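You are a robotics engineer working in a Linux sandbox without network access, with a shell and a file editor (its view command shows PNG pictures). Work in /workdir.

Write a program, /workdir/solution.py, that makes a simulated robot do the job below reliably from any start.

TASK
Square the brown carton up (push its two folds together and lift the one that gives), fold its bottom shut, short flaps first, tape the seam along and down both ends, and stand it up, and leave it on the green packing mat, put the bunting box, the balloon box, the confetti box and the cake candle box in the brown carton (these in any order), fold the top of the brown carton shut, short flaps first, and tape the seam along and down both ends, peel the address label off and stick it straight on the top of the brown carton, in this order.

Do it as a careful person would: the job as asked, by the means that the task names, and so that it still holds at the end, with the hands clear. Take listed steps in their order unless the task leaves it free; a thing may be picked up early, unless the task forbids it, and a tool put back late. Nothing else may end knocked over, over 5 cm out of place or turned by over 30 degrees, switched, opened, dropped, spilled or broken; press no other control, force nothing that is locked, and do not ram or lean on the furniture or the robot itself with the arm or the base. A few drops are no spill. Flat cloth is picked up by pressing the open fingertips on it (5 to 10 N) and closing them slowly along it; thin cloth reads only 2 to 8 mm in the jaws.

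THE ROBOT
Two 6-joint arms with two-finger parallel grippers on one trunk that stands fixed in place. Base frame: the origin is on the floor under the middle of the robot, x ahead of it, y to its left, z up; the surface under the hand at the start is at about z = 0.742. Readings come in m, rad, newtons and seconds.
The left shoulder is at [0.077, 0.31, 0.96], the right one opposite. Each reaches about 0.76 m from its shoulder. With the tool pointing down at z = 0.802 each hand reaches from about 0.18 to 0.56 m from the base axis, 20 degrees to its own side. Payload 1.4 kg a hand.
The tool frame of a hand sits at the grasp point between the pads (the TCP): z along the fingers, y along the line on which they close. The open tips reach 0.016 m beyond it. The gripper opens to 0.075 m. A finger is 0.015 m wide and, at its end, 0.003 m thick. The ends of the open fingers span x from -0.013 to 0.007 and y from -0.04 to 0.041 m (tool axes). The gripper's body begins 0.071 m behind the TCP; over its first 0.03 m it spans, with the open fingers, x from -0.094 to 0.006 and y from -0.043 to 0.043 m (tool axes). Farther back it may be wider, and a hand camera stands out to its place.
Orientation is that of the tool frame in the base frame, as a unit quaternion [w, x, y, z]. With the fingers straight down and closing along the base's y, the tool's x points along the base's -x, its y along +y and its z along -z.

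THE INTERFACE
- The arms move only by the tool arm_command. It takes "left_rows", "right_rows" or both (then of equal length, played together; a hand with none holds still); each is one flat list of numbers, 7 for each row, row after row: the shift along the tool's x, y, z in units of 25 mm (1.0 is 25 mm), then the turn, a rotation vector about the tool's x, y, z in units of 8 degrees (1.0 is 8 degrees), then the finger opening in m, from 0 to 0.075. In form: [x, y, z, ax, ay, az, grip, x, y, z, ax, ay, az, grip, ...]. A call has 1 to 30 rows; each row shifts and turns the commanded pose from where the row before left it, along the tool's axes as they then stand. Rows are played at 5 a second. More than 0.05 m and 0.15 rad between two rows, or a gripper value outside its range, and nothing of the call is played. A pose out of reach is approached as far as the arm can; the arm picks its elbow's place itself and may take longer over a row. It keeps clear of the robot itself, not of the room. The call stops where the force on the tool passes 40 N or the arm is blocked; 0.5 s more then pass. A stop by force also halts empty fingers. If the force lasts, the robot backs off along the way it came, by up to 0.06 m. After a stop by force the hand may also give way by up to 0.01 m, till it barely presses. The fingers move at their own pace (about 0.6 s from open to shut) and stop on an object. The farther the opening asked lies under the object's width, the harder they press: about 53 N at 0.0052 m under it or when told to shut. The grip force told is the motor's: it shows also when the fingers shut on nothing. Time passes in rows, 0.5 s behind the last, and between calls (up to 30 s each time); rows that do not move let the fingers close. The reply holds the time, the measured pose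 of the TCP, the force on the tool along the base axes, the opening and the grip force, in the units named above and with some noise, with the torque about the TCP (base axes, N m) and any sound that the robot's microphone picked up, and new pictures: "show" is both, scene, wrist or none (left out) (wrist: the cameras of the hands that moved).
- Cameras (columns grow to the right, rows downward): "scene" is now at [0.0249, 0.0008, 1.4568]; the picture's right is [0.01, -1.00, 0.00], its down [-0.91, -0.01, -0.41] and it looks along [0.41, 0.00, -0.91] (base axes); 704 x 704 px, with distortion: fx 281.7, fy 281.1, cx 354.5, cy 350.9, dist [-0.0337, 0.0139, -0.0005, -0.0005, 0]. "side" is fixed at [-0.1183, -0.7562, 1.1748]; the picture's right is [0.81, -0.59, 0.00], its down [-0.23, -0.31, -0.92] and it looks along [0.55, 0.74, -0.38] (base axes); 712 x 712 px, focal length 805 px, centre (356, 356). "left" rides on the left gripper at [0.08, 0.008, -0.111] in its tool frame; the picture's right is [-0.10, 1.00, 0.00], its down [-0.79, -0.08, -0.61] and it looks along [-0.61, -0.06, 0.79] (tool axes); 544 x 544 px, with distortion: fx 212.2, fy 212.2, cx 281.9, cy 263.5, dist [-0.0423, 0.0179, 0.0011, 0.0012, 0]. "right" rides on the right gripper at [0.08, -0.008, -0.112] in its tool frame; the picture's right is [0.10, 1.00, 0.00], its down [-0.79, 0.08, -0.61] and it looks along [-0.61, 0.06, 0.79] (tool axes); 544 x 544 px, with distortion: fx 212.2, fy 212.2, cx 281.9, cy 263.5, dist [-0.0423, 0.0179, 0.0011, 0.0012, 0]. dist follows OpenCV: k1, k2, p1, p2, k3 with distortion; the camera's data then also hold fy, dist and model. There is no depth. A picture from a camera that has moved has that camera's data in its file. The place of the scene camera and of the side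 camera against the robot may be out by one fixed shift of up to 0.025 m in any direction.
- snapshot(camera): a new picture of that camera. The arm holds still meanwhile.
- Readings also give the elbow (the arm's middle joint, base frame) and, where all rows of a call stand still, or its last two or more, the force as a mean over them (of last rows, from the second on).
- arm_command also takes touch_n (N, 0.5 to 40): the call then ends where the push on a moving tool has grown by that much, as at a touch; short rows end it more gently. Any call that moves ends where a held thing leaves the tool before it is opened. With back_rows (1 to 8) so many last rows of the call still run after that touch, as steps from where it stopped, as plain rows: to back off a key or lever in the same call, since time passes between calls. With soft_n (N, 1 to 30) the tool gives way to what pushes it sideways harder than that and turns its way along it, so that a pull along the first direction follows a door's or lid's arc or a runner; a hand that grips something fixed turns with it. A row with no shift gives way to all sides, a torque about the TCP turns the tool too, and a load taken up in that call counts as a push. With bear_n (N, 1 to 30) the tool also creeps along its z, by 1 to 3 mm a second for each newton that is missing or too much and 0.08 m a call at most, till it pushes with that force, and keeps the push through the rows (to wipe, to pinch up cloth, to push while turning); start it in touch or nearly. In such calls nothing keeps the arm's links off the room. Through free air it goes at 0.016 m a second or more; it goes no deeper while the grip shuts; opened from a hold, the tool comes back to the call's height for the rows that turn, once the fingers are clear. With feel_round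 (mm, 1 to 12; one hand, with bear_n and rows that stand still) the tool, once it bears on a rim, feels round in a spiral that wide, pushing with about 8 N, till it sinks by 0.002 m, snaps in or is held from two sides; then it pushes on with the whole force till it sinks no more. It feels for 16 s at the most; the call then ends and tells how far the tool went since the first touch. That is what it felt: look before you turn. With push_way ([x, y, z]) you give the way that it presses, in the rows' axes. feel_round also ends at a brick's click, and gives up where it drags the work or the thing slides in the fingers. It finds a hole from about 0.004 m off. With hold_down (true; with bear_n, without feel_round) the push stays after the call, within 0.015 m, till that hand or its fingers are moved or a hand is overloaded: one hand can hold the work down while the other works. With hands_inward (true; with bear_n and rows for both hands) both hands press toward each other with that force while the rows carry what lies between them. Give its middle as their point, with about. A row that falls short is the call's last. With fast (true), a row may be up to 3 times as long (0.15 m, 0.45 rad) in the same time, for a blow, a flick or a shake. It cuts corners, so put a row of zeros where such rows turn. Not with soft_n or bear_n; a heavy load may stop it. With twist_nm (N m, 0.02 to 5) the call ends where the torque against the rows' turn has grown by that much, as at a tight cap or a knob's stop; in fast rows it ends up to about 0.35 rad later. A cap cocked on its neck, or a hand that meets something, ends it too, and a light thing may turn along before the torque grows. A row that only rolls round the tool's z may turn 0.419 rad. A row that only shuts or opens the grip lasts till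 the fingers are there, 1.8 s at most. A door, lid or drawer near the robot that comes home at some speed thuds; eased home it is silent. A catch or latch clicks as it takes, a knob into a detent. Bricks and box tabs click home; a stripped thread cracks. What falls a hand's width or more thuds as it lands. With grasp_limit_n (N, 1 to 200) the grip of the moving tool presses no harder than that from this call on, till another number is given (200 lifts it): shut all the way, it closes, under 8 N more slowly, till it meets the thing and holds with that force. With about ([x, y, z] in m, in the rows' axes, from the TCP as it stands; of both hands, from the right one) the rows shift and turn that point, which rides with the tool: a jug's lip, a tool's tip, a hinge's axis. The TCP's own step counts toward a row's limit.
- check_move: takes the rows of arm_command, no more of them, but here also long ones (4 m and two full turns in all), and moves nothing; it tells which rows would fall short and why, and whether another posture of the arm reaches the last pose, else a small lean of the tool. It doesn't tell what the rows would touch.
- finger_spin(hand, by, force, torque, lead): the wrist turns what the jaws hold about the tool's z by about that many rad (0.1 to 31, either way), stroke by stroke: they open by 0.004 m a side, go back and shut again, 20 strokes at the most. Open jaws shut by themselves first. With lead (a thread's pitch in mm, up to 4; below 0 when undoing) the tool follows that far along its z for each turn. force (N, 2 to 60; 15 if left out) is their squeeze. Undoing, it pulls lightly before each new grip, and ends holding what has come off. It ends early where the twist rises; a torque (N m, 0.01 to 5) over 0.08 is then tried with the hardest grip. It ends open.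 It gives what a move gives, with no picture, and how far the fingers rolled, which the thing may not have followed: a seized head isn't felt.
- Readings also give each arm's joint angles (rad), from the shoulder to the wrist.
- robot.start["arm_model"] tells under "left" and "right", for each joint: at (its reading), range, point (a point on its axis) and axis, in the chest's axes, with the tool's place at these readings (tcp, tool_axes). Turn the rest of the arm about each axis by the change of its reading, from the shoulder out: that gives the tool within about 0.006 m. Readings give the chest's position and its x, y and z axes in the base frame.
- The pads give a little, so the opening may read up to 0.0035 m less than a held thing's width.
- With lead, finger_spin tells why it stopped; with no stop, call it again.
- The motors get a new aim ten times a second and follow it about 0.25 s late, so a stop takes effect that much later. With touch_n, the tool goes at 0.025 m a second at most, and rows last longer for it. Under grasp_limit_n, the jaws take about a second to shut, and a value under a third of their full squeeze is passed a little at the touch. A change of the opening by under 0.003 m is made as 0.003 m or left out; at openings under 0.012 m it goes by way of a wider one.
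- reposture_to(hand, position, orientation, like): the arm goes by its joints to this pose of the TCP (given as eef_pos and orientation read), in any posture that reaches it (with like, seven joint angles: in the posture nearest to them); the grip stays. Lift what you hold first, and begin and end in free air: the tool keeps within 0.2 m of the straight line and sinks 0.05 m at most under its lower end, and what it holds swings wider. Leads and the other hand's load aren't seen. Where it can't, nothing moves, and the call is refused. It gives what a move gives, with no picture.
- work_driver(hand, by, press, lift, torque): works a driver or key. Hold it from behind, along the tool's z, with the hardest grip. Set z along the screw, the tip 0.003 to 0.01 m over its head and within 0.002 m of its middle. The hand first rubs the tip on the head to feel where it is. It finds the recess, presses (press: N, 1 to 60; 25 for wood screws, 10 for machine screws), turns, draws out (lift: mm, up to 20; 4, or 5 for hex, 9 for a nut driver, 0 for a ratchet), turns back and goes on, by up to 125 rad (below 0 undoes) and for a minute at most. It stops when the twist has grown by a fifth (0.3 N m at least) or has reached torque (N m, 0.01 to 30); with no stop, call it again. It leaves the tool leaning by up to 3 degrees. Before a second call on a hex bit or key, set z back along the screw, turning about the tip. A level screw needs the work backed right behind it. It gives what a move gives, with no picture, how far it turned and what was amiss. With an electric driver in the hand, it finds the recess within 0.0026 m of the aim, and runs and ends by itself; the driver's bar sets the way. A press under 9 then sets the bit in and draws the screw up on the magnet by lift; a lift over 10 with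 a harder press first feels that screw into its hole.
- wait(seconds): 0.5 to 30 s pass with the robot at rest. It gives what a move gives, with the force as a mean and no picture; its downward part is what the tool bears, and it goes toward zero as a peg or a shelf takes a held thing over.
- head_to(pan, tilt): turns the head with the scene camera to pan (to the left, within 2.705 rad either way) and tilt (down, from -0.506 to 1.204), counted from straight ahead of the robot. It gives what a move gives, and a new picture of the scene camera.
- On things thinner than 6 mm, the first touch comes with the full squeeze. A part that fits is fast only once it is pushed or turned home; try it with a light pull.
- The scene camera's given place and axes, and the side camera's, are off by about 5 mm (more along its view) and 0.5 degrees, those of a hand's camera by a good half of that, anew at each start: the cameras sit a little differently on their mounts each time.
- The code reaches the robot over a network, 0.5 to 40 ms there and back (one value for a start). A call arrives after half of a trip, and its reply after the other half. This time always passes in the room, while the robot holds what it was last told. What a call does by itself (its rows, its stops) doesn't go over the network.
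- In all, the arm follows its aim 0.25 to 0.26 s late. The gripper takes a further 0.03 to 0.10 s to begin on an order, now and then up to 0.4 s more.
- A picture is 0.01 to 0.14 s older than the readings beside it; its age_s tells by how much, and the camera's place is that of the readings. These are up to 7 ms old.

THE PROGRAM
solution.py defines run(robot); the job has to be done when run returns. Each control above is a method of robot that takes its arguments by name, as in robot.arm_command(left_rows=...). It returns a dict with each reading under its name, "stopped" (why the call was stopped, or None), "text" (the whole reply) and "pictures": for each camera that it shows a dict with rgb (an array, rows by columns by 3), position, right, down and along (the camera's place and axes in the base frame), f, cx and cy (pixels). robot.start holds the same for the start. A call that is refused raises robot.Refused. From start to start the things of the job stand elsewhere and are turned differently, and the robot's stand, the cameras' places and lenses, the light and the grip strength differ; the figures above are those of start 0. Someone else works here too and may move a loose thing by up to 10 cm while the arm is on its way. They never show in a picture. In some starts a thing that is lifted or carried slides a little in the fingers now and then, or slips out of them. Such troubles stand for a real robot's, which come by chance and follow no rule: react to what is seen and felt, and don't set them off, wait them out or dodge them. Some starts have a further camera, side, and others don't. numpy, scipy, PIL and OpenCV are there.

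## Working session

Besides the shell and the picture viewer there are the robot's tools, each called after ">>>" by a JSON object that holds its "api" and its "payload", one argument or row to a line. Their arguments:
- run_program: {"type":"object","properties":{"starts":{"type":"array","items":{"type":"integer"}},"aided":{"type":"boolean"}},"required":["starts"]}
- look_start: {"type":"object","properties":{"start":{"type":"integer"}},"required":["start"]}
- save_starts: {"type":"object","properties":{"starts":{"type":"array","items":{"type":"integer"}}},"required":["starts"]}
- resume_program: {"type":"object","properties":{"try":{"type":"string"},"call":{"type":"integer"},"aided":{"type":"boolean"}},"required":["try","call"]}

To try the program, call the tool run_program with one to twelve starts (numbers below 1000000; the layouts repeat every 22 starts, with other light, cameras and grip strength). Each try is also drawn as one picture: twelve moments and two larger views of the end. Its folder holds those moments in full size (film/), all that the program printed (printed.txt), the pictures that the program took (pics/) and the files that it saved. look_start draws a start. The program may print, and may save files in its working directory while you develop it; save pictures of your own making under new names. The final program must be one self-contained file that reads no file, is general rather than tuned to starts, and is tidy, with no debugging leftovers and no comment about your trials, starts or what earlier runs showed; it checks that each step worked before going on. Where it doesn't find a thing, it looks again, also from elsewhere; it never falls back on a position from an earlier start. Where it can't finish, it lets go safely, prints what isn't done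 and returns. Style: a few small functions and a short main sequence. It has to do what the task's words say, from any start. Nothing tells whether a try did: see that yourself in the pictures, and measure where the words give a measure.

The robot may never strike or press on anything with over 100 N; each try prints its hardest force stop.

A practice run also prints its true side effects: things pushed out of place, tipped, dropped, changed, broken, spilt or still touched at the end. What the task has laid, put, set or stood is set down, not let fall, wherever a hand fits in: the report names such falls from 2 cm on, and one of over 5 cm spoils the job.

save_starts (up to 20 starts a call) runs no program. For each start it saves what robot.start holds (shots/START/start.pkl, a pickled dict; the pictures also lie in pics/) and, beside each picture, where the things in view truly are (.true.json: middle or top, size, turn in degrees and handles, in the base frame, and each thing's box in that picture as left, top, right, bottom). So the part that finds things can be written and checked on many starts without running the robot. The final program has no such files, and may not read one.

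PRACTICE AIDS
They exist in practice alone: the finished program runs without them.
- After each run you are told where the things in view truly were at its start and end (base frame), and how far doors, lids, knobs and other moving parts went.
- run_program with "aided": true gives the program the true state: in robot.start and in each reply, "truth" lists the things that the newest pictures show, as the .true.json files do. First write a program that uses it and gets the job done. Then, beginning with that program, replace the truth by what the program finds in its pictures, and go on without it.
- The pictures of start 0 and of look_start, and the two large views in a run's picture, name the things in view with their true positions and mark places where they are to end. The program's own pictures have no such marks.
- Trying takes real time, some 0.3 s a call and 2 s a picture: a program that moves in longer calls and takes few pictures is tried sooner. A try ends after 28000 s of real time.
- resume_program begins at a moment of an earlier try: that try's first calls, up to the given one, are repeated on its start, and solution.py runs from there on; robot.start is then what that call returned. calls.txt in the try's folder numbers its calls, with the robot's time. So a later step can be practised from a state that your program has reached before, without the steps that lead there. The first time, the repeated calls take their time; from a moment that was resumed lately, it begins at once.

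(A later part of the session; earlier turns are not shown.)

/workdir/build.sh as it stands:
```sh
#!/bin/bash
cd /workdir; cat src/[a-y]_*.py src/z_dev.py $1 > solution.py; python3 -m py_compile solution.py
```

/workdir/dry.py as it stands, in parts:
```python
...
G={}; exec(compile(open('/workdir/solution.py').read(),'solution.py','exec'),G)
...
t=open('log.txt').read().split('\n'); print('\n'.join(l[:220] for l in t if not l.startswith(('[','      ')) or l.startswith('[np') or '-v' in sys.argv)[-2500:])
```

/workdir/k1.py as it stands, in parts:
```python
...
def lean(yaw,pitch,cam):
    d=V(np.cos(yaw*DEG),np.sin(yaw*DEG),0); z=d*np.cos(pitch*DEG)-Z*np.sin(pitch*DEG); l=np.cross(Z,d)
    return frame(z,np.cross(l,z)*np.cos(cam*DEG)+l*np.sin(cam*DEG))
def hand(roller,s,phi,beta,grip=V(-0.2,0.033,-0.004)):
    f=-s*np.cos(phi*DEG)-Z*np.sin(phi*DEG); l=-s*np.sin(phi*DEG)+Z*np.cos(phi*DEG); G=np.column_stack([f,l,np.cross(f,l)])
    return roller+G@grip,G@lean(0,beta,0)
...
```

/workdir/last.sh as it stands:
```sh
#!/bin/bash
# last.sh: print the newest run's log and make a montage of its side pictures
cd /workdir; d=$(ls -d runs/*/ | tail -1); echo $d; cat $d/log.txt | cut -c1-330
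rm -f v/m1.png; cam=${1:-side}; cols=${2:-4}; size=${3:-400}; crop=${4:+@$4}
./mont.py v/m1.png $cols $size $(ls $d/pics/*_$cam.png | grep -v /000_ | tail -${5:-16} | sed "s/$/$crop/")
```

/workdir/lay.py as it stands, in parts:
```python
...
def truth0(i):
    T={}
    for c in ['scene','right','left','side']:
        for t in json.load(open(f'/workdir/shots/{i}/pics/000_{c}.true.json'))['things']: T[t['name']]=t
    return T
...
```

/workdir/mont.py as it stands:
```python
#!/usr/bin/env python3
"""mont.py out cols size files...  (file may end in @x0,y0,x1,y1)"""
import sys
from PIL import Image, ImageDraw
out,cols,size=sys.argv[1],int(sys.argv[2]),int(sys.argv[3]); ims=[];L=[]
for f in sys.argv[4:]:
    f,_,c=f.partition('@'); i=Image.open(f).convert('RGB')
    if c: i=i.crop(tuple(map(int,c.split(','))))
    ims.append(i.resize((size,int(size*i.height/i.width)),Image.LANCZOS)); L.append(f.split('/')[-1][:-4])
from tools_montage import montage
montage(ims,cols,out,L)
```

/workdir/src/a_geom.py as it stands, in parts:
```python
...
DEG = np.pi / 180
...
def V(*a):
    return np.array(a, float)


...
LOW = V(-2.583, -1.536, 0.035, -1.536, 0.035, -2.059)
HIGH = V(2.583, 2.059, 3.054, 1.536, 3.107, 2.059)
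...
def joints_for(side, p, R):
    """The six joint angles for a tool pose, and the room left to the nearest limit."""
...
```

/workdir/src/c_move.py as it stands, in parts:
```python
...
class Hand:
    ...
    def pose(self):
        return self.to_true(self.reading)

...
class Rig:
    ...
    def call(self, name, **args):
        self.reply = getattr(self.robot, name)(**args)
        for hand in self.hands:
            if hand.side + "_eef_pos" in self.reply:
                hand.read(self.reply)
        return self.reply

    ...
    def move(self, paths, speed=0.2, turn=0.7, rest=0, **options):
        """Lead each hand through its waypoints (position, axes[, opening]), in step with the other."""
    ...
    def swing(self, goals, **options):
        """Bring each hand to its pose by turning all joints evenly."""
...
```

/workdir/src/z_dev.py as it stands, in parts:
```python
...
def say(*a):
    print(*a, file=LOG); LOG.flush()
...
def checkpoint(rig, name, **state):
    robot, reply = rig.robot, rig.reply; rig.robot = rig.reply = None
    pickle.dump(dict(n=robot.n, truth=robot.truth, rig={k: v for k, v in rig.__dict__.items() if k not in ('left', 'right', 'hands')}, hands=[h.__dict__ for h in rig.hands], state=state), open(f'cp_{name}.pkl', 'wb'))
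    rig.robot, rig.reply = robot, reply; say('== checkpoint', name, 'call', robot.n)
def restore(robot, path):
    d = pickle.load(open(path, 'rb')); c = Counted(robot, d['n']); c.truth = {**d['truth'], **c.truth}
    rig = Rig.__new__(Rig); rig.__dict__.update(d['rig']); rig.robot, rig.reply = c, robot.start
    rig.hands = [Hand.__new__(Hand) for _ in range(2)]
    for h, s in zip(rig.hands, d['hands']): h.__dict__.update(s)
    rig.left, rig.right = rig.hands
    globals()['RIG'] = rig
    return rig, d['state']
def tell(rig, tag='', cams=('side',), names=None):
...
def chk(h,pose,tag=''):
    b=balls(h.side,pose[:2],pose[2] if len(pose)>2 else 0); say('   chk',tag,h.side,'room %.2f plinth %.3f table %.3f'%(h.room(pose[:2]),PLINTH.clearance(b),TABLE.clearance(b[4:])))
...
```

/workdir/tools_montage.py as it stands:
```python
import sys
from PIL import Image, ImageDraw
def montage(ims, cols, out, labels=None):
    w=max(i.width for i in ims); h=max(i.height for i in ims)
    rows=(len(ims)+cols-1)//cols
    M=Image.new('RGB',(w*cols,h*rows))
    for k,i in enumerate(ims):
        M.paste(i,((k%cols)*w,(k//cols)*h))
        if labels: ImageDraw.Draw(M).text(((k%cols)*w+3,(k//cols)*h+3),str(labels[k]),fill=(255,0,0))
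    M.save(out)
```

```bash
cd /workdir && cat > e10.py <<'EOF'
def gunpose(roller,s,phi,K,grip):
    f=-s*np.cos(phi*DEG)-Z*np.sin(phi*DEG); l=-s*np.sin(phi*DEG)+Z*np.cos(phi*DEG); G=np.column_stack([f,l,np.cross(f,l)])
    return roller+G@grip,G@K
def experiment(robot):
    rig,st=restore(robot,'/workdir/runs/023_start18/cp_gun.pkl'); L,R=rig.hands; T=rig.robot.truth; N=('red tape gun','brown carton','tape','packing tape')
    K=lean(0,71,0); grip=V(-0.217,0.033,-0.004); s=V(-np.cos(20*DEG),np.sin(20*DEG),0); P=V(0.60,-0.03,0.756+0.012)
    g=lambda r,ph:gunpose(r,s,ph,K,grip)
    for r,ph in ((P+0.06*Z,35),(P,35),(P+0.12*s,35),(P+0.12*s+0.06*Z,35)): chk(R,g(r,ph))
    hold=(V(0.38,0.10,0.765),lean(-30,70,0),0.0); chk(L,hold)
    rig.swing({R:g(P+0.06*Z,35),L:(hold[0]+0.06*Z,hold[1],0.0)}); rig.move({L:[(hold[0]-0.003*Z,hold[1])]},speed=0.06)
    def show(tag):
        T=tell(rig,tag,('side','left'),N); say('     ',R.force,R.torque,[n for n in T if 'carton' not in n and 'box' not in n])
    show('above')
    rig.move({R:[g(P+0.02*Z,35)]},speed=0.05,rest=2); show('near')
    rig.move({R:[g(P-0.015*Z,35)]},speed=0.05,rest=2); show('touch')
    checkpoint(rig,'touch')
    for d in (0.02,0.06,0.12):
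        rig.move({R:[g(P-0.015*Z+d*s,35)]},speed=0.05,rest=2); show('drag %.2f'%d)
    checkpoint(rig,'laid')
    rig.move({R:[g(P+0.04*Z+0.12*s,35)]},speed=0.05,rest=2); show('lift')
    rig.move({R:[g(P+0.06*Z+0.07*s,35)]},speed=0.05,rest=2); show('slack')
EOF
./build.sh e10.py && ./dry.py 18
```

```text
EXC
   chk  right room 0.00 plinth 0.170 table 0.169
   chk  right room 0.00 plinth 0.137 table 0.109
   chk  right room -0.06 plinth 0.056 table 0.109
   chk  right room -0.06 plinth 0.107 table 0.169
   chk  left room 1.03 plinth 0.095 table 0.037
== checkpoint touch call 43
Traceback (most recent call last):
  File "solution.py", line 491, in run
    try: experiment(robot)
  File "solution.py", line 543, in experiment
    rig.move({R:[g(P-0.015*Z+d*s,35)]},speed=0.05,rest=2); show('drag %.2f'%d)
    ~~~~~~~~^^^^^^^^^^^^^^^^^^^^^^^^^^^^^^^^^^^^^^^^^^^^^
  File "solution.py", line 381, in move
    raise Failed(f"a move of the {hand.side} hand is out of reach")
Failed: a move of the right hand is out of reach
```

```bash
cd /workdir && cat > k2.py <<'EOF'
from k1 import *
np.set_printoptions(precision=2,suppress=True,linewidth=200)
def why(side,pose):
    q,r=joints_for(side,*pose); m=np.minimum(q-LOW,HIGH-q)
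    return '%5.2f%s'%(np.nan_to_num(r,nan=-9),'d' if not np.isfinite(r) or r<m.min()-1e-9 else 'abcPSR'[m.argmin()])
if __name__=='__main__':
  print('G1: roller at (0.5,0,0.86); columns phi 10..100')
  for beta in (45,70):
    for psi in (120,150,180,200,220,250):
        s=V(np.cos(psi*DEG),np.sin(psi*DEG),0)
        print(beta,psi,*[why('right',hand(V(0.5,0,0.86),s,ph,beta)) for ph in range(10,101,15)],'  | z .93',*[why('right',hand(V(0.5,0,0.93),s,ph,beta)) for ph in range(10,101,15)])
EOF
python3 k2.py 2>/dev/null
```

```text
G1: roller at (0.5,0,0.86); columns phi 10..100
45 120 -0.49R -0.81R -0.92R -0.98R -1.03R -1.08R -1.04R   | z .93 -0.49R -0.81R -0.92R -0.98R -1.03R -1.08R -1.04R
45 150  0.21R -0.12R -0.32R -0.45R -0.52R -0.57R -0.58R   | z .93  0.21R -0.12R -0.32R -0.45R -0.52R -0.57R -0.58R
45 180 -0.04P  0.22R  0.12R  0.06R  0.04R  0.05R -0.50d   | z .93  0.24c  0.22R  0.12R  0.06R  0.04R -0.21d -0.77d
45 200  0.09P  0.48c  0.53R  0.53R  0.27d -0.42d -1.06d   | z .93  0.31c  0.52R  0.53R  0.53R -0.14P -0.71d -1.30d
45 220  0.13S  0.29S  0.45S  0.21P -0.36P -0.94d -1.50d   | z .93  0.13S  0.29S  0.40P -0.18P -0.61d -1.19d -1.72d
45 250 -1.10P -0.91P -0.79P -0.73d -1.11d -1.52d -1.92d   | z .93 -1.23P -1.04P -0.90P -0.96d -1.34d -1.74d -2.12d
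70 120  0.24R -0.09R -0.38R -0.62R -0.83R -1.02R -0.95R   | z .93  0.24R -0.09R -0.38R -0.62R -0.83R -1.02R -0.95R
70 150  0.07P  0.05R -0.18R -0.39R -0.57R -0.74R -0.92R   | z .93  0.31R  0.05R -0.18R -0.39R -0.57R -0.74R -0.92R
70 180 -0.05P  0.22R  0.08R -0.03R -0.12R -0.18R -0.22R   | z .93  0.35P  0.22R  0.08R -0.03R -0.12R -0.18R -0.22R
70 200  0.20S  0.22S  0.25S  0.27S  0.23d -0.33d -0.85d   | z .93  0.20S  0.22S  0.25S  0.27S -0.07P -0.56d -1.04d
70 220 -0.55P -0.47P -0.54P -0.81P -0.80P -1.04d -1.45d   | z .93 -0.72P -0.68P -0.87P -0.93P -0.91P -1.22d -1.60d
70 250 -1.24P -1.22P -1.19P -1.16P -1.35d -1.64d -1.94d   | z .93 -1.36P -1.34P -1.30P -1.26P -1.49d -1.79d -2.06d
```

```bash
cd /workdir && sed -i 's/s=V(-np.cos(20\*DEG),np.sin(20\*DEG),0); P=V(0.60,-0.03,0.756+0.012)/s=V(-np.cos(17*DEG),-np.sin(17*DEG),0); P=V(0.62,0.03,0.756+0.012)/; s/hold=(V(0.38,0.10,0.765),lean(-30,70,0),0.0)/hold=(V(0.43,0.11,0.767),lean(-40,60,0),0.0)/' e10.py && ./build.sh e10.py && ./dry.py 18; python3 -c "
import lay
print([tuple(lay.truth0(i)['green packing mat']['top'][:2]) for i in range(22)])"
```

```text
   chk  right room 0.26 plinth 0.258 table 0.169
   chk  right room 0.26 plinth 0.243 table 0.109
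   chk  right room 0.25 plinth 0.154 table 0.109
   chk  right room 0.25 plinth 0.193 table 0.169
   chk  left room 1.02 plinth 0.147 table 0.037
== checkpoint touch call 43
== checkpoint laid call 52

[(0.435, -0.05), (0.485, 0.0), (0.485, 0.0), (0.435, 0.1), (0.585, 0.1), (0.435, 0.0), (0.485, -0.05), (0.435, 0.05), (0.535, 0.05), (0.535, -0.05), (0.535, -0.05), (0.535, 0.05), (0.485, 0.1), (0.485, 0.1), (0.485, 0.05), (0.485, 0.05), (0.485, -0.1), (0.485, 0.1), (0.435, 0.0), (0.435, -0.05), (0.485, 0.0), (0.485, 0.05)]
```

>>> {"api": "resume_program", "payload": {
  "try": "023_start18",
  "call": 33,
  "aided": true
}}

```text
start 18: the program ran to its end; ended at 73 s after 25 calls; force stops 0; side effects: post carton left top is still touched; post gun is still touched; picture: runs/026_start18/film.png
truly, at the start (base frame, m): brown carton middle [0.413, -0.004, 0.744], turned -1.0 degrees; green packing mat top [0.435, 0.0, 0.742], turned -90.0 degrees; bunting box middle [0.44, 0.447, 0.755], turned 96.0 degrees; brown carton inside top [0.413, -0.049, 0.82], turned -1.0 degrees; balloon box middle [0.337, -0.312, 0.758], turned 85.0 degrees; confetti box middle [0.334, -0.422, 0.757], turned -65.0 degrees; cake candle box middle [0.357, 0.327, 0.751], turned 117.0 degrees; address label middle [0.569, 0.35, 0.816], turned -94.0 degrees; brown carton left bottom flap middle [0.382, -0.088, 0.75], turned to 0.0 degrees (shut 90.0, open 0.0); brown carton front bottom flap middle [0.412, -0.093, 0.744], turned to 0.0 degrees (shut 90.0, open 0.0); brown carton left wall middle [0.383, -0.004, 0.75], turned to 2.0 degrees (shut 90.0, open 0.0); brown carton left top flap middle [0.384, 0.081, 0.75], turned to 0.0 degrees (shut 90.0, open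 0.0); brown carton front top flap middle [0.415, 0.085, 0.744], turned to 0.0 degrees (shut 90.0, open 0.0); brown carton back bottom flap middle [0.562, -0.095, 0.753], turned to 0.0 degrees (shut 90.0, open 0.0); brown carton back wall middle [0.563, -0.006, 0.753], turned to 178.0 degrees (shut 90.0, open 0.0); red tape gun middle [0.573, -0.387, 0.769], turned 29.0 degrees
truly, at the end (base frame, m): brown carton middle [0.414, -0.004, 0.744], turned -1.0 degrees; green packing mat top [0.435, 0.0, 0.742], turned -90.0 degrees; bunting box middle [0.44, 0.447, 0.755], turned 96.0 degrees; brown carton inside top [0.413, -0.049, 0.821], turned -1.0 degrees; balloon box middle [0.337, -0.312, 0.758], turned 85.0 degrees; confetti box middle [0.334, -0.422, 0.757], turned -65.0 degrees; cake candle box middle [0.357, 0.327, 0.751], turned 117.0 degrees; address label middle [0.569, 0.35, 0.816], turned -94.0 degrees; brown carton front top flap middle [0.415, 0.085, 0.744], turned to -0.0 degrees (shut 90.0, open 0.0); brown carton left top flap middle [0.385, 0.081, 0.75], turned to 0.5 degrees (shut 90.0, open 0.0); red tape gun middle [0.472, -0.022, 0.937], turned 15.0 degrees; brown carton left wall middle [0.383, -0.004, 0.75], turned to 2.0 degrees (shut 90.0, open 0.0); brown carton back top flap middle [0.565, 0.083, 0.753], turned to 0.0 degrees (shut 90.0, open 0.0); brown carton right top flap middle [0.595, 0.079, 0.746], turned to -0.0 degrees (shut 90.0, open 0.0); brown carton back wall middle [0.563, -0.006, 0.753], turned to 178.0 degrees (shut 90.0, open 0.0); brown carton front bottom flap middle [0.412, -0.093, 0.744], turned to 0.0 degrees (shut 90.0, open 0.0)
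truly, parts that move: brown carton left bottom flap turns from 90 (shut) to 0 (open) degrees: 0 at the start, 0 to 0 on the way, 0 at the end; brown carton front bottom flap turns from 90 (shut) to 0 (open) degrees: 0 at the start, 0 to 0 on the way, 0 at the end; brown carton left wall turns from 90 (shut) to 0 (open) degrees: 2 at the start, 2 to 2 on the way, 2 at the end; brown carton left top flap turns from 90 (shut) to 0 (open) degrees: 0 at the start, 0 to 0.5 on the way, 0.5 at the end; brown carton front top flap turns from 90 (shut) to 0 (open) degrees: 0 at the start, 0 to 0 on the way, -0 at the end; brown carton back bottom flap turns from 90 (shut) to 0 (open) degrees: 0 at the start, 0 to 0 on the way, 0 at the end; brown carton back wall turns from 90 (shut) to 0 (open) degrees: 178 at the start, 178 to 178 on the way, 178 at the end; brown carton right bottom flap turns from 90 (shut) to 0 (open) degrees: -0 at the start, -0 to -0 on the way, -0 at the end
```

```bash
cd /workdir && ./last.sh left 4 450 50,0,500,330 8; d=$(ls -d runs/*/ | tail -1); ./mont.py v/m2.png 4 450 $(ls $d/pics/*_side.png | tail -8)
```

```text
runs/026_start18/
   chk  right room 0.26 plinth 0.258 table 0.169
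   chk  right room 0.26 plinth 0.243 table 0.109
   chk  right room 0.25 plinth 0.154 table 0.109
   chk  right room 0.25 plinth 0.193 table 0.169
   chk  left room 1.02 plinth 0.147 table 0.037
[37] above L [0.431 0.111 0.768] [-5.  3. 14.] R [ 0.469 -0.013  0.967] [ 1.  1. -5.] 
       back T=0, back wall=178, brown carton [0.413, -0.004, 0.744] y-1.0 t0, front B=0, front T=-0, left T=0, left wall=2, red tape gun [0.538, -0.002, 0.928] y14.0 t89, right T=-0
      [ 1.2  0.8 -5.2] [-0.08  0.41 -0.01] ['green packing mat', 'address label', 'red tape gun']
[40] near L [0.431 0.111 0.768] [-4.  3. 14.] R [ 0.469 -0.014  0.93 ] [-0.  0. -3.] 
       back T=0, back wall=178, brown carton [0.413, -0.004, 0.744] y-1.0 t0, front B=0, front T=-0, left T=0, left wall=2, red tape gun [0.538, -0.002, 0.894] y15.0 t89, right T=-0
      [-0.45  0.   -2.88] [-0.08  0.26 -0.03] ['green packing mat', 'address label', 'red tape gun']
[43] touch L [0.431 0.111 0.768] [-4.  3. 14.] R [ 0.467 -0.013  0.907] [ 0. -0.  1.] 
       back T=0, back wall=178, brown carton [0.414, -0.004, 0.744] y-1.0 t0, front B=0, front T=-0, left T=0, left wall=2, red tape gun [0.54, 0.003, 0.882] y17.0 t90, right T=-0
      [ 0.19 -0.34  1.04] [ 0.16 -0.36 -0.03] ['green packing mat', 'address label', 'red tape gun']
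== checkpoint touch call 43
[46] drag 0.02 L [0.431 0.111 0.768] [-4.  3. 14.] R [ 0.449 -0.019  0.904] [ 2.  1. -0.] 
       back T=0, back wall=178, brown carton [0.414, -0.004, 0.744] y-1.0 t0, front B=0, front T=-0, left T=0, left wall=2, red tape gun [0.521, -0.003, 0.88] y18.0 t89, right T=-0
      [ 1.51  0.75 -0.24] [ 0.22 -0.47 -0.06] ['green packing mat', 'address label', 'red tape gun']
[49] drag 0.06 L [0.431 0.111 0.768] [-4.  4. 14.] R [ 0.411 -0.03   0.904] [ 1.  1. -0.] 
       back T=0, brown carton [0.414, -0.004, 0.744] y-1.0 t0, front B=0, front T=-0, left B=0, left T=0, left wall=2, red tape gun [0.483, -0.014, 0.88] y18.0 t89, right T=-0
      [ 0.91  0.56 -0.31] [ 0.17 -0.38  0.01] ['green packing mat', 'address label', 'red tape gun']
[52] drag 0.12 L [0.431 0.111 0.768] [-5.  4. 15.] R [ 0.354 -0.049  0.905] [ 1.  0. -0.] 
       back T=0, brown carton [0.414, -0.004, 0.744] y-1.0 t0, front B=0, front T=-0, left B=0, left T=0, left wall=2, red tape gun [0.427, -0.033, 0.881] y17.0 t89, right T=-0
      [ 0.93  0.34 -0.5 ] [ 0.2  -0.39  0.05] ['green packing mat', 'address label', 'red tape gun']
== checkpoint laid call 52
[55] lift L [0.431 0.111 0.768] [-5.  3. 15.] R [ 0.353 -0.049  0.951] [-0.  0. -5.] 
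       back T=0, back wall=178, brown carton [0.414, -0.004, 0.744] y-1.0 t0, front T=-0, left B=0, left T=0, left wall=2, red tape gun [0.422, -0.037, 0.914] y16.0 t90, right T=-0
      [-0.03  0.06 -5.1 ] [-0.05  0.36  0.02] ['green packing mat', 'address label', 'red tape gun']
[58] slack L [0.431 0.111 0.768] [-5.  3. 15.] R [ 0.402 -0.033  0.974] [-2. -0. -4.] 
       back T=0, back wall=178, brown carton [0.414, -0.004, 0.744] y-1.0 t0, front B=0, front T=-0, left T=0, left wall=2, red tape gun [0.472, -0.022, 0.937] y15.0 t90, right T=-0
      [-1.57 -0.13 -3.69] [-0.03  0.32  0.01] ['green packing mat', 'address label', 'red tape gun']
```

View /workdir/v/m1.png

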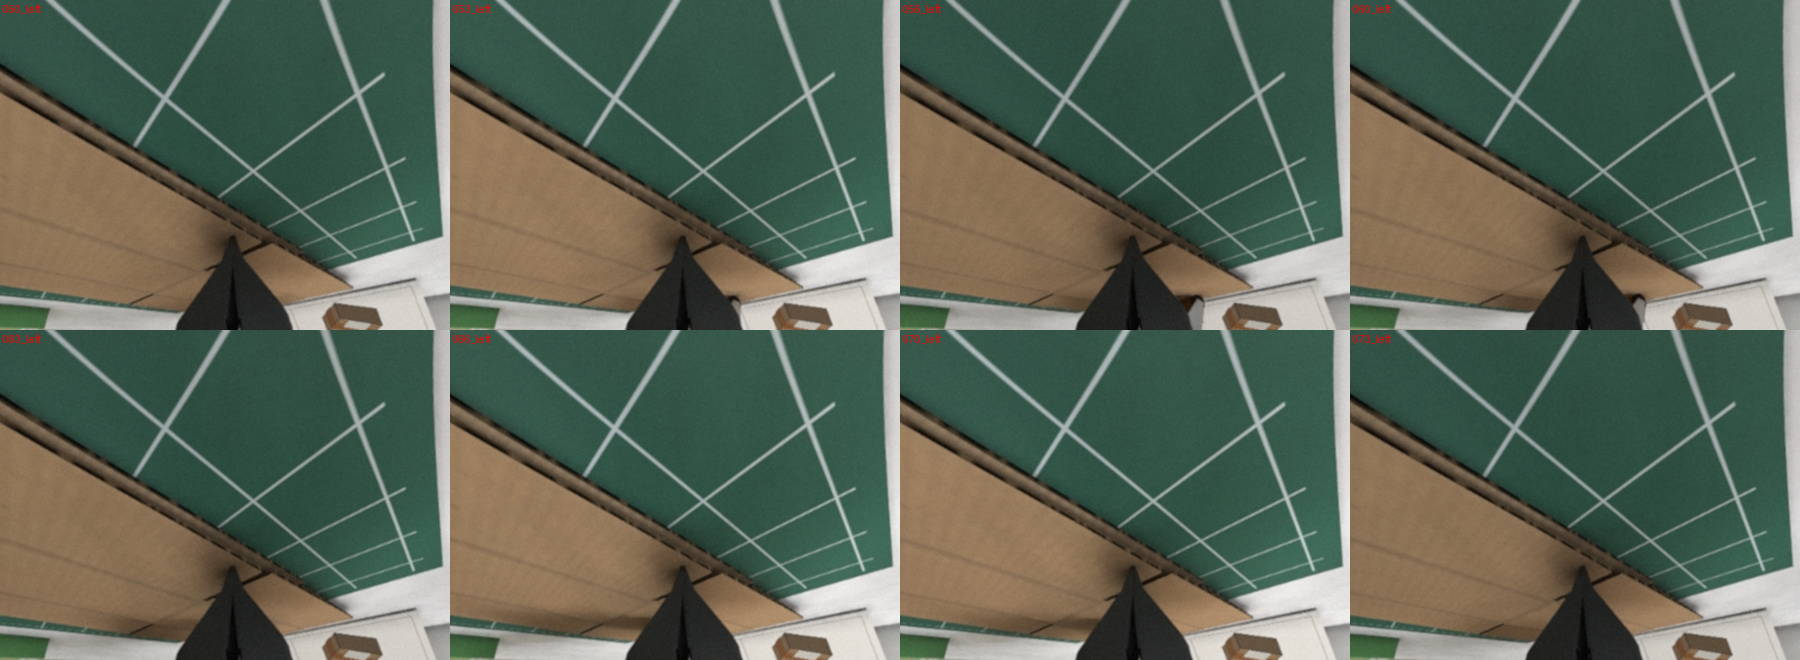

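View /workdir/v/m2.png

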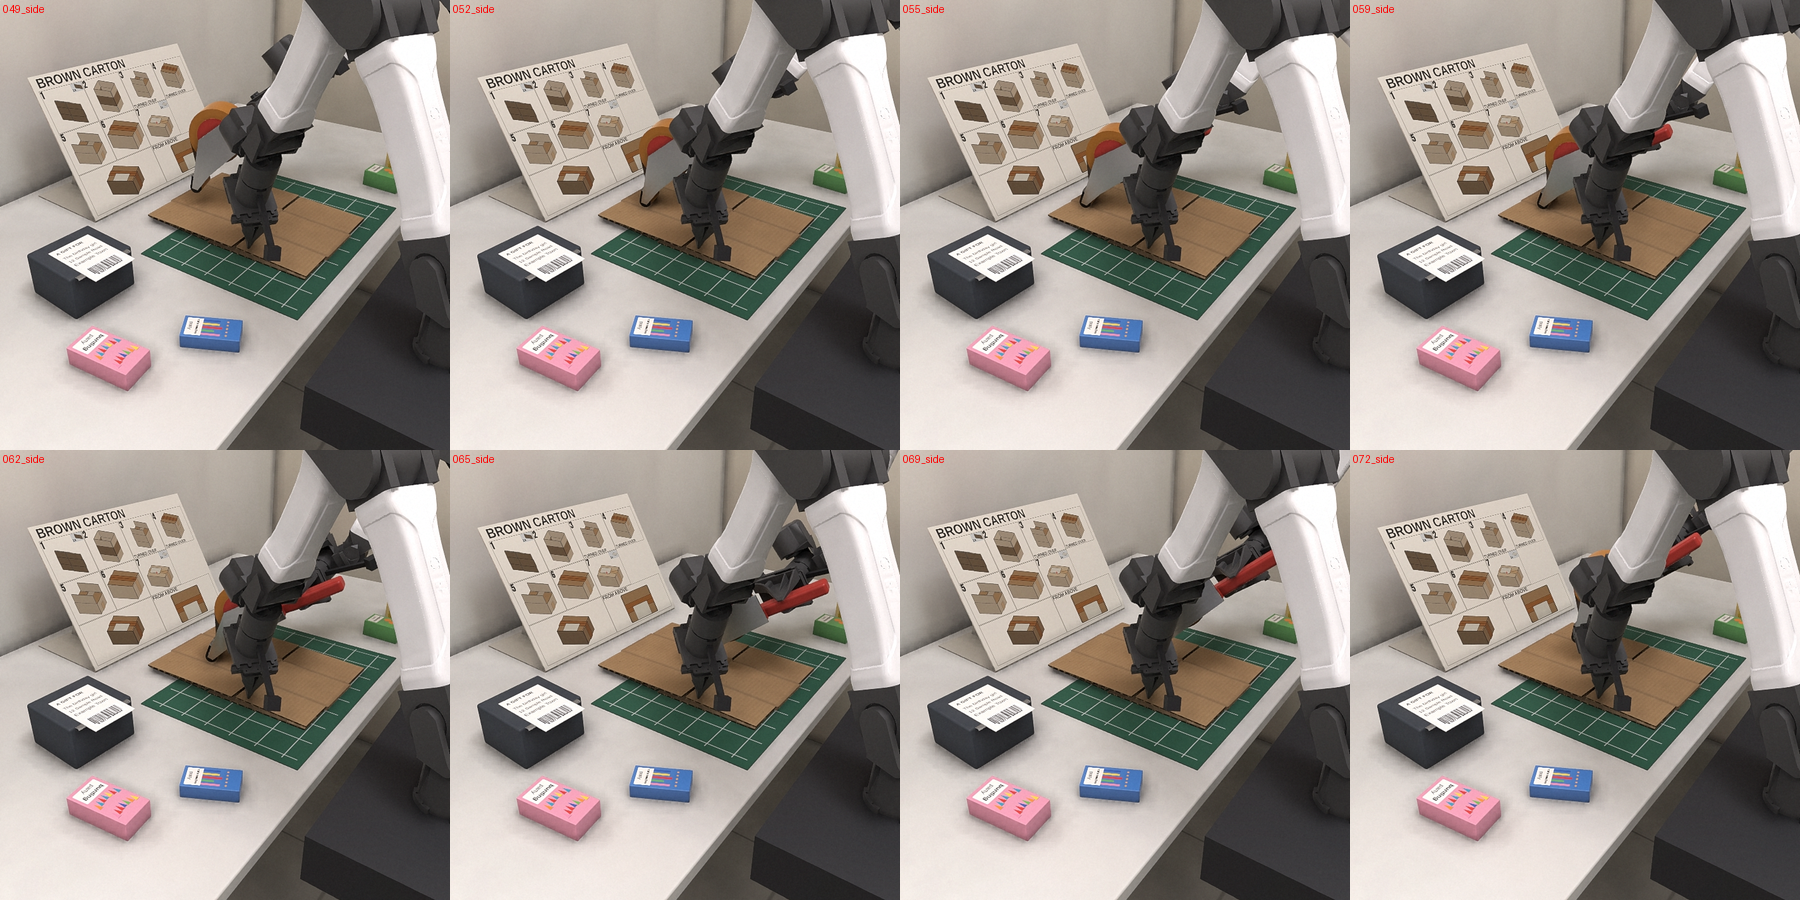

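```bash
cd /workdir && cat > e10.py <<'EOF'
def gunpose(roller,s,phi,K,grip):
    f=-s*np.cos(phi*DEG)-Z*np.sin(phi*DEG); l=-s*np.sin(phi*DEG)+Z*np.cos(phi*DEG); G=np.column_stack([f,l,np.cross(f,l)])
    return roller+G@grip,G@K
def experiment(robot):
    rig,st=restore(robot,'/workdir/runs/023_start18/cp_gun.pkl'); L,R=rig.hands; T=rig.robot.truth; N=('red tape gun','brown carton','tape','packing tape')
    K=lean(0,71,0); grip=V(-0.217,0.033,-0.004); s=V(-np.cos(17*DEG),-np.sin(17*DEG),0); P=V(0.60,0.0,0.756+0.012)
    g=lambda r,ph:gunpose(r,s,ph,K,grip)
    hold=(V(0.335,0.10,0.767),lean(-60,70,0),0.0); chk(L,hold)
    rig.swing({R:g(P+0.06*Z,48),L:(hold[0]+0.06*Z,hold[1],0.0)}); rig.move({L:[(hold[0]-0.003*Z,hold[1])]},speed=0.06)
    def show(tag):
        rig.call('snapshot',camera='side'); t=rig.robot.now.get('red tape gun',{}); say(rig.robot.n,tag,R.pose[0],R.force,R.torque,t.get('centre'),t.get('yaw'),t.get('tilt'),[n for n in rig.robot.now if 'carton' not in n and 'box' not in n and 'gun' not in n and 'mat' not in n and 'label' not in n])
    for dz in (0.01,0.03,0.05):
        rig.move({R:[g(P-dz*Z,48)]},speed=0.05,rest=2); show('press %.2f'%dz)
    for d in (0.02,0.06,0.12):
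        rig.move({R:[g(P-dz*Z+d*s,48)]},speed=0.05,rest=2); show('drag %.2f'%d)
    checkpoint(rig,'laid')
    rig.move({R:[g(P+0.04*Z+0.12*s,48)]},speed=0.05,rest=2); show('lift')
    rig.move({R:[g(P+0.06*Z+0.07*s,48)]},speed=0.05,rest=2); show('slack')
EOF
./build.sh e10.py && ./dry.py 18
```

```text
   chk  left room 0.87 plinth 0.095 table 0.039
37 press 0.01 [ 0.483 -0.031  0.941] [-0.2  0.6 -0.7] [-0.02  0.01  0.04] None None None []
39 press 0.03 [ 0.483 -0.031  0.921] [-0.2  0.6 -0.7] [-0.02  0.01  0.04] None None None []
41 press 0.05 [ 0.483 -0.031  0.901] [-0.2  0.6 -0.7] [-0.02  0.01  0.04] None None None []
43 drag 0.02 [ 0.464 -0.037  0.901] [-0.2  0.6 -0.7] [-0.02  0.01  0.04] None None None []
45 drag 0.06 [ 0.426 -0.049  0.901] [-0.2  0.6 -0.7] [-0.02  0.01  0.04] None None None []
47 drag 0.12 [ 0.369 -0.067  0.901] [-0.2  0.6 -0.7] [-0.02  0.01  0.04] None None None []
== checkpoint laid call 47
49 lift [ 0.369 -0.067  0.991] [-0.2  0.6 -0.7] [-0.02  0.01  0.04] None None None []
51 slack [ 0.416 -0.052  1.011] [-0.2  0.6 -0.7] [-0.02  0.01  0.04] None None None []
```

>>> {"api": "resume_program", "payload": {
  "try": "023_start18",
  "call": 33,
  "aided": true
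}}

```text
start 18: the program ran to its end; ended at 75 s after 18 calls; force stops 0; side effects: post carton left top is still touched; post gun is still touched; picture: runs/027_start18/film.png
truly, at the start (base frame, m): brown carton middle [0.413, -0.004, 0.744], turned -1.0 degrees; green packing mat top [0.435, 0.0, 0.742], turned -90.0 degrees; bunting box middle [0.44, 0.447, 0.755], turned 96.0 degrees; brown carton inside top [0.413, -0.049, 0.82], turned -1.0 degrees; balloon box middle [0.337, -0.312, 0.758], turned 85.0 degrees; confetti box middle [0.334, -0.422, 0.757], turned -65.0 degrees; cake candle box middle [0.357, 0.327, 0.751], turned 117.0 degrees; address label middle [0.569, 0.35, 0.816], turned -94.0 degrees; brown carton left bottom flap middle [0.382, -0.088, 0.75], turned to 0.0 degrees (shut 90.0, open 0.0); brown carton front bottom flap middle [0.412, -0.093, 0.744], turned to 0.0 degrees (shut 90.0, open 0.0); brown carton left wall middle [0.383, -0.004, 0.75], turned to 2.0 degrees (shut 90.0, open 0.0); brown carton left top flap middle [0.384, 0.081, 0.75], turned to 0.0 degrees (shut 90.0, open 0.0); brown carton front top flap middle [0.415, 0.085, 0.744], turned to 0.0 degrees (shut 90.0, open 0.0); brown carton back bottom flap middle [0.562, -0.095, 0.753], turned to 0.0 degrees (shut 90.0, open 0.0); brown carton back wall middle [0.563, -0.006, 0.753], turned to 178.0 degrees (shut 90.0, open 0.0); red tape gun middle [0.573, -0.387, 0.769], turned 29.0 degrees
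truly, at the end (base frame, m): brown carton middle [0.414, -0.004, 0.744], turned -1.0 degrees; green packing mat top [0.435, 0.0, 0.742], turned -90.0 degrees; bunting box middle [0.44, 0.447, 0.755], turned 96.0 degrees; brown carton inside top [0.413, -0.049, 0.821], turned -1.0 degrees; balloon box middle [0.337, -0.312, 0.758], turned 85.0 degrees; confetti box middle [0.334, -0.422, 0.757], turned -65.0 degrees; cake candle box middle [0.357, 0.327, 0.751], turned 117.0 degrees; address label middle [0.569, 0.35, 0.816], turned -94.0 degrees; brown carton left top flap middle [0.384, 0.081, 0.75], turned to 0.4 degrees (shut 90.0, open 0.0); brown carton front top flap middle [0.415, 0.085, 0.744], turned to -0.0 degrees (shut 90.0, open 0.0); red tape gun middle [0.479, -0.045, 0.95], turned 15.0 degrees; brown carton left wall middle [0.383, -0.004, 0.75], turned to 2.0 degrees (shut 90.0, open 0.0); brown carton left bottom flap middle [0.382, -0.089, 0.75], turned to 0.0 degrees (shut 90.0, open 0.0); brown carton front bottom flap middle [0.412, -0.093, 0.744], turned to 0.0 degrees (shut 90.0, open 0.0); brown carton back top flap middle [0.565, 0.083, 0.753], turned to 0.0 degrees (shut 90.0, open 0.0); brown carton back wall middle [0.563, -0.006, 0.753], turned to 178.0 degrees (shut 90.0, open 0.0)
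truly, parts that move: brown carton left bottom flap turns from 90 (shut) to 0 (open) degrees: 0 at the start, 0 to 0 on the way, 0 at the end; brown carton front bottom flap turns from 90 (shut) to 0 (open) degrees: 0 at the start, 0 to 0 on the way, 0 at the end; brown carton left wall turns from 90 (shut) to 0 (open) degrees: 2 at the start, 2 to 2 on the way, 2 at the end; brown carton left top flap turns from 90 (shut) to 0 (open) degrees: 0 at the start, 0 to 0.4 on the way, 0.4 at the end; brown carton front top flap turns from 90 (shut) to 0 (open) degrees: 0 at the start, 0 to 0 on the way, -0 at the end; brown carton back bottom flap turns from 90 (shut) to 0 (open) degrees: 0 at the start, 0 to 0 on the way, 0 at the end; brown carton back wall turns from 90 (shut) to 0 (open) degrees: 178 at the start, 178 to 178 on the way, 178 at the end; brown carton right bottom flap turns from 90 (shut) to 0 (open) degrees: -0 at the start, -0 to -0 on the way, -0 at the end
```

```bash
cd /workdir && ./last.sh side 4 450 200,150,560,430 8
```

```text
runs/027_start18/
   chk  left room 0.87 plinth 0.095 table 0.039
37 press 0.01 [ 0.484 -0.033  0.944] [-0.67 -0.23  1.91] [-0.08 -0.3  -0.09] [0.549, -0.018, 0.901] 19.0 91 []
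39 press 0.03 [ 0.483 -0.032  0.932] [-1.21 -0.44  4.56] [ 0.07 -0.75 -0.07] [0.551, -0.015, 0.896] 21.0 91 []
41 press 0.05 [ 0.483 -0.033  0.916] [-1.22 -0.26  7.38] [ 0.22 -1.12 -0.08] [0.552, -0.012, 0.888] 22.0 92 []
43 drag 0.02 [ 0.464 -0.039  0.912] [1.17 0.4  5.39] [ 0.36 -1.24  0.04] [0.534, -0.017, 0.886] 22.0 91 []
45 drag 0.06 [ 0.427 -0.05   0.912] [1.34 0.58 4.89] [ 0.33 -1.27  0.02] [0.497, -0.029, 0.885] 22.0 91 []
47 drag 0.12 [ 0.371 -0.067  0.912] [1.53 0.35 4.74] [ 0.35 -1.28  0.01] [0.441, -0.046, 0.885] 22.0 91 []
== checkpoint laid call 47
49 lift [ 0.369 -0.067  0.981] [-0.29  0.19 -5.01] [-0.01  0.32  0.  ] [0.429, -0.057, 0.93] 16.0 89 []
51 slack [ 0.417 -0.053  1.001] [-1.73 -0.25 -4.08] [-0.05  0.31  0.  ] [0.479, -0.045, 0.95] 15.0 89 []
```

View /workdir/v/m1.png

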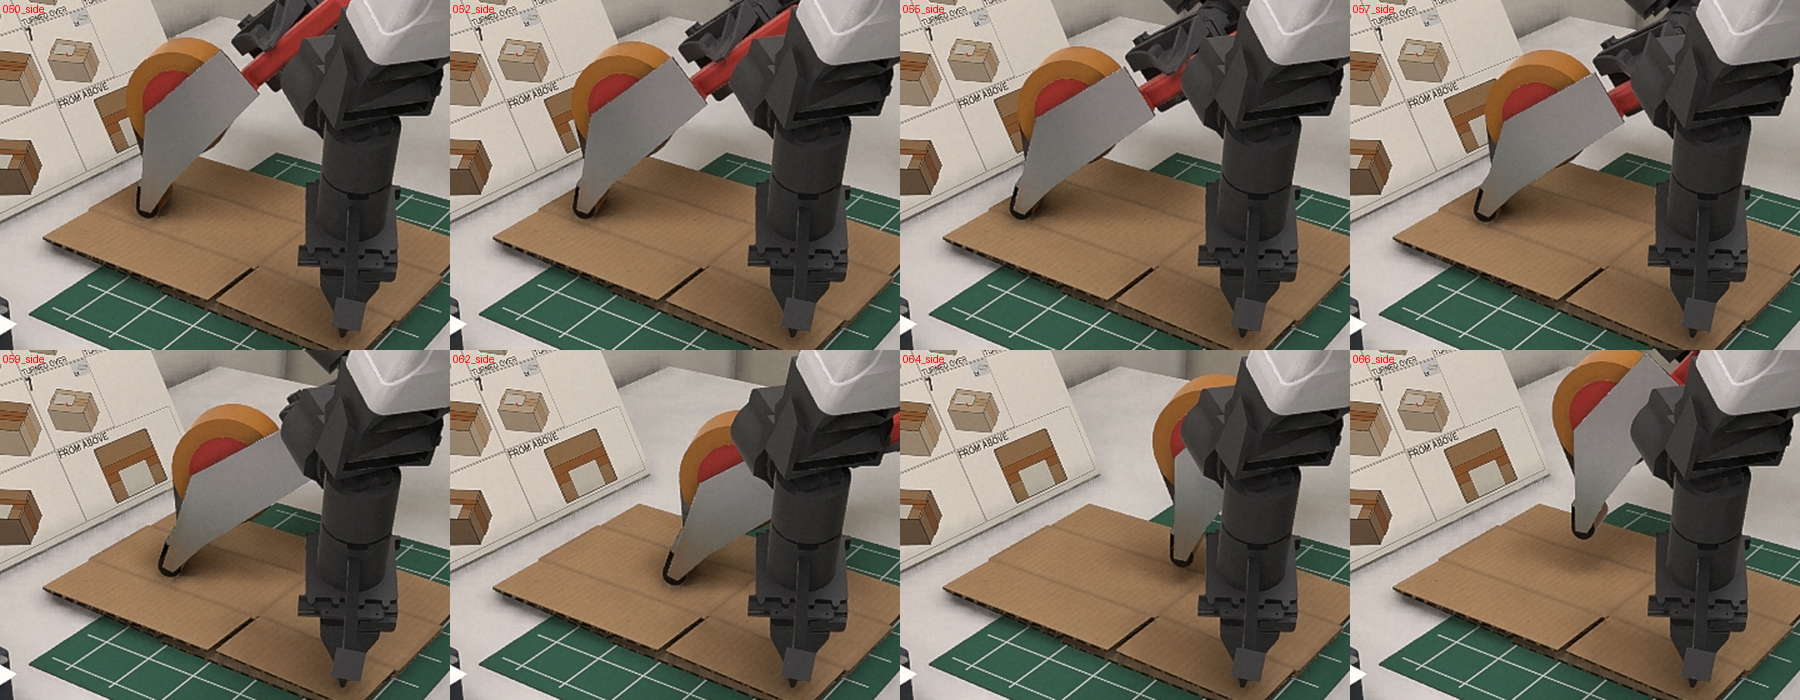

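```bash
cd /workdir && d=runs/027_start18; ls $d $d/film; ./mont.py v/m1.png 3 600 $d/pics/055_side.png@240,270,360,360 $d/pics/059_side.png@260,270,380,360 $d/pics/066_side.png@280,260,400,350 $d/film/$(ls $d/film | tail -1) $d/film/$(ls $d/film | tail -2 | head -1) start0/pics/000_side.png@440,140,712,440; grep -i -E "sound|click|tape" $d/calls.txt | head
```

```text
runs/027_start18:
calls.txt
cp_laid.pkl
film
film.png
log.txt
pics
printed.txt
solution.py

runs/027_start18/film:
00_54s.png
01_54s.png
02_60s.png
03_60s.png
04_60s.png
05_65s.png
06_65s.png
07_70s.png
08_70s.png
09_70s.png
10_75s.png
11_75s.png
```

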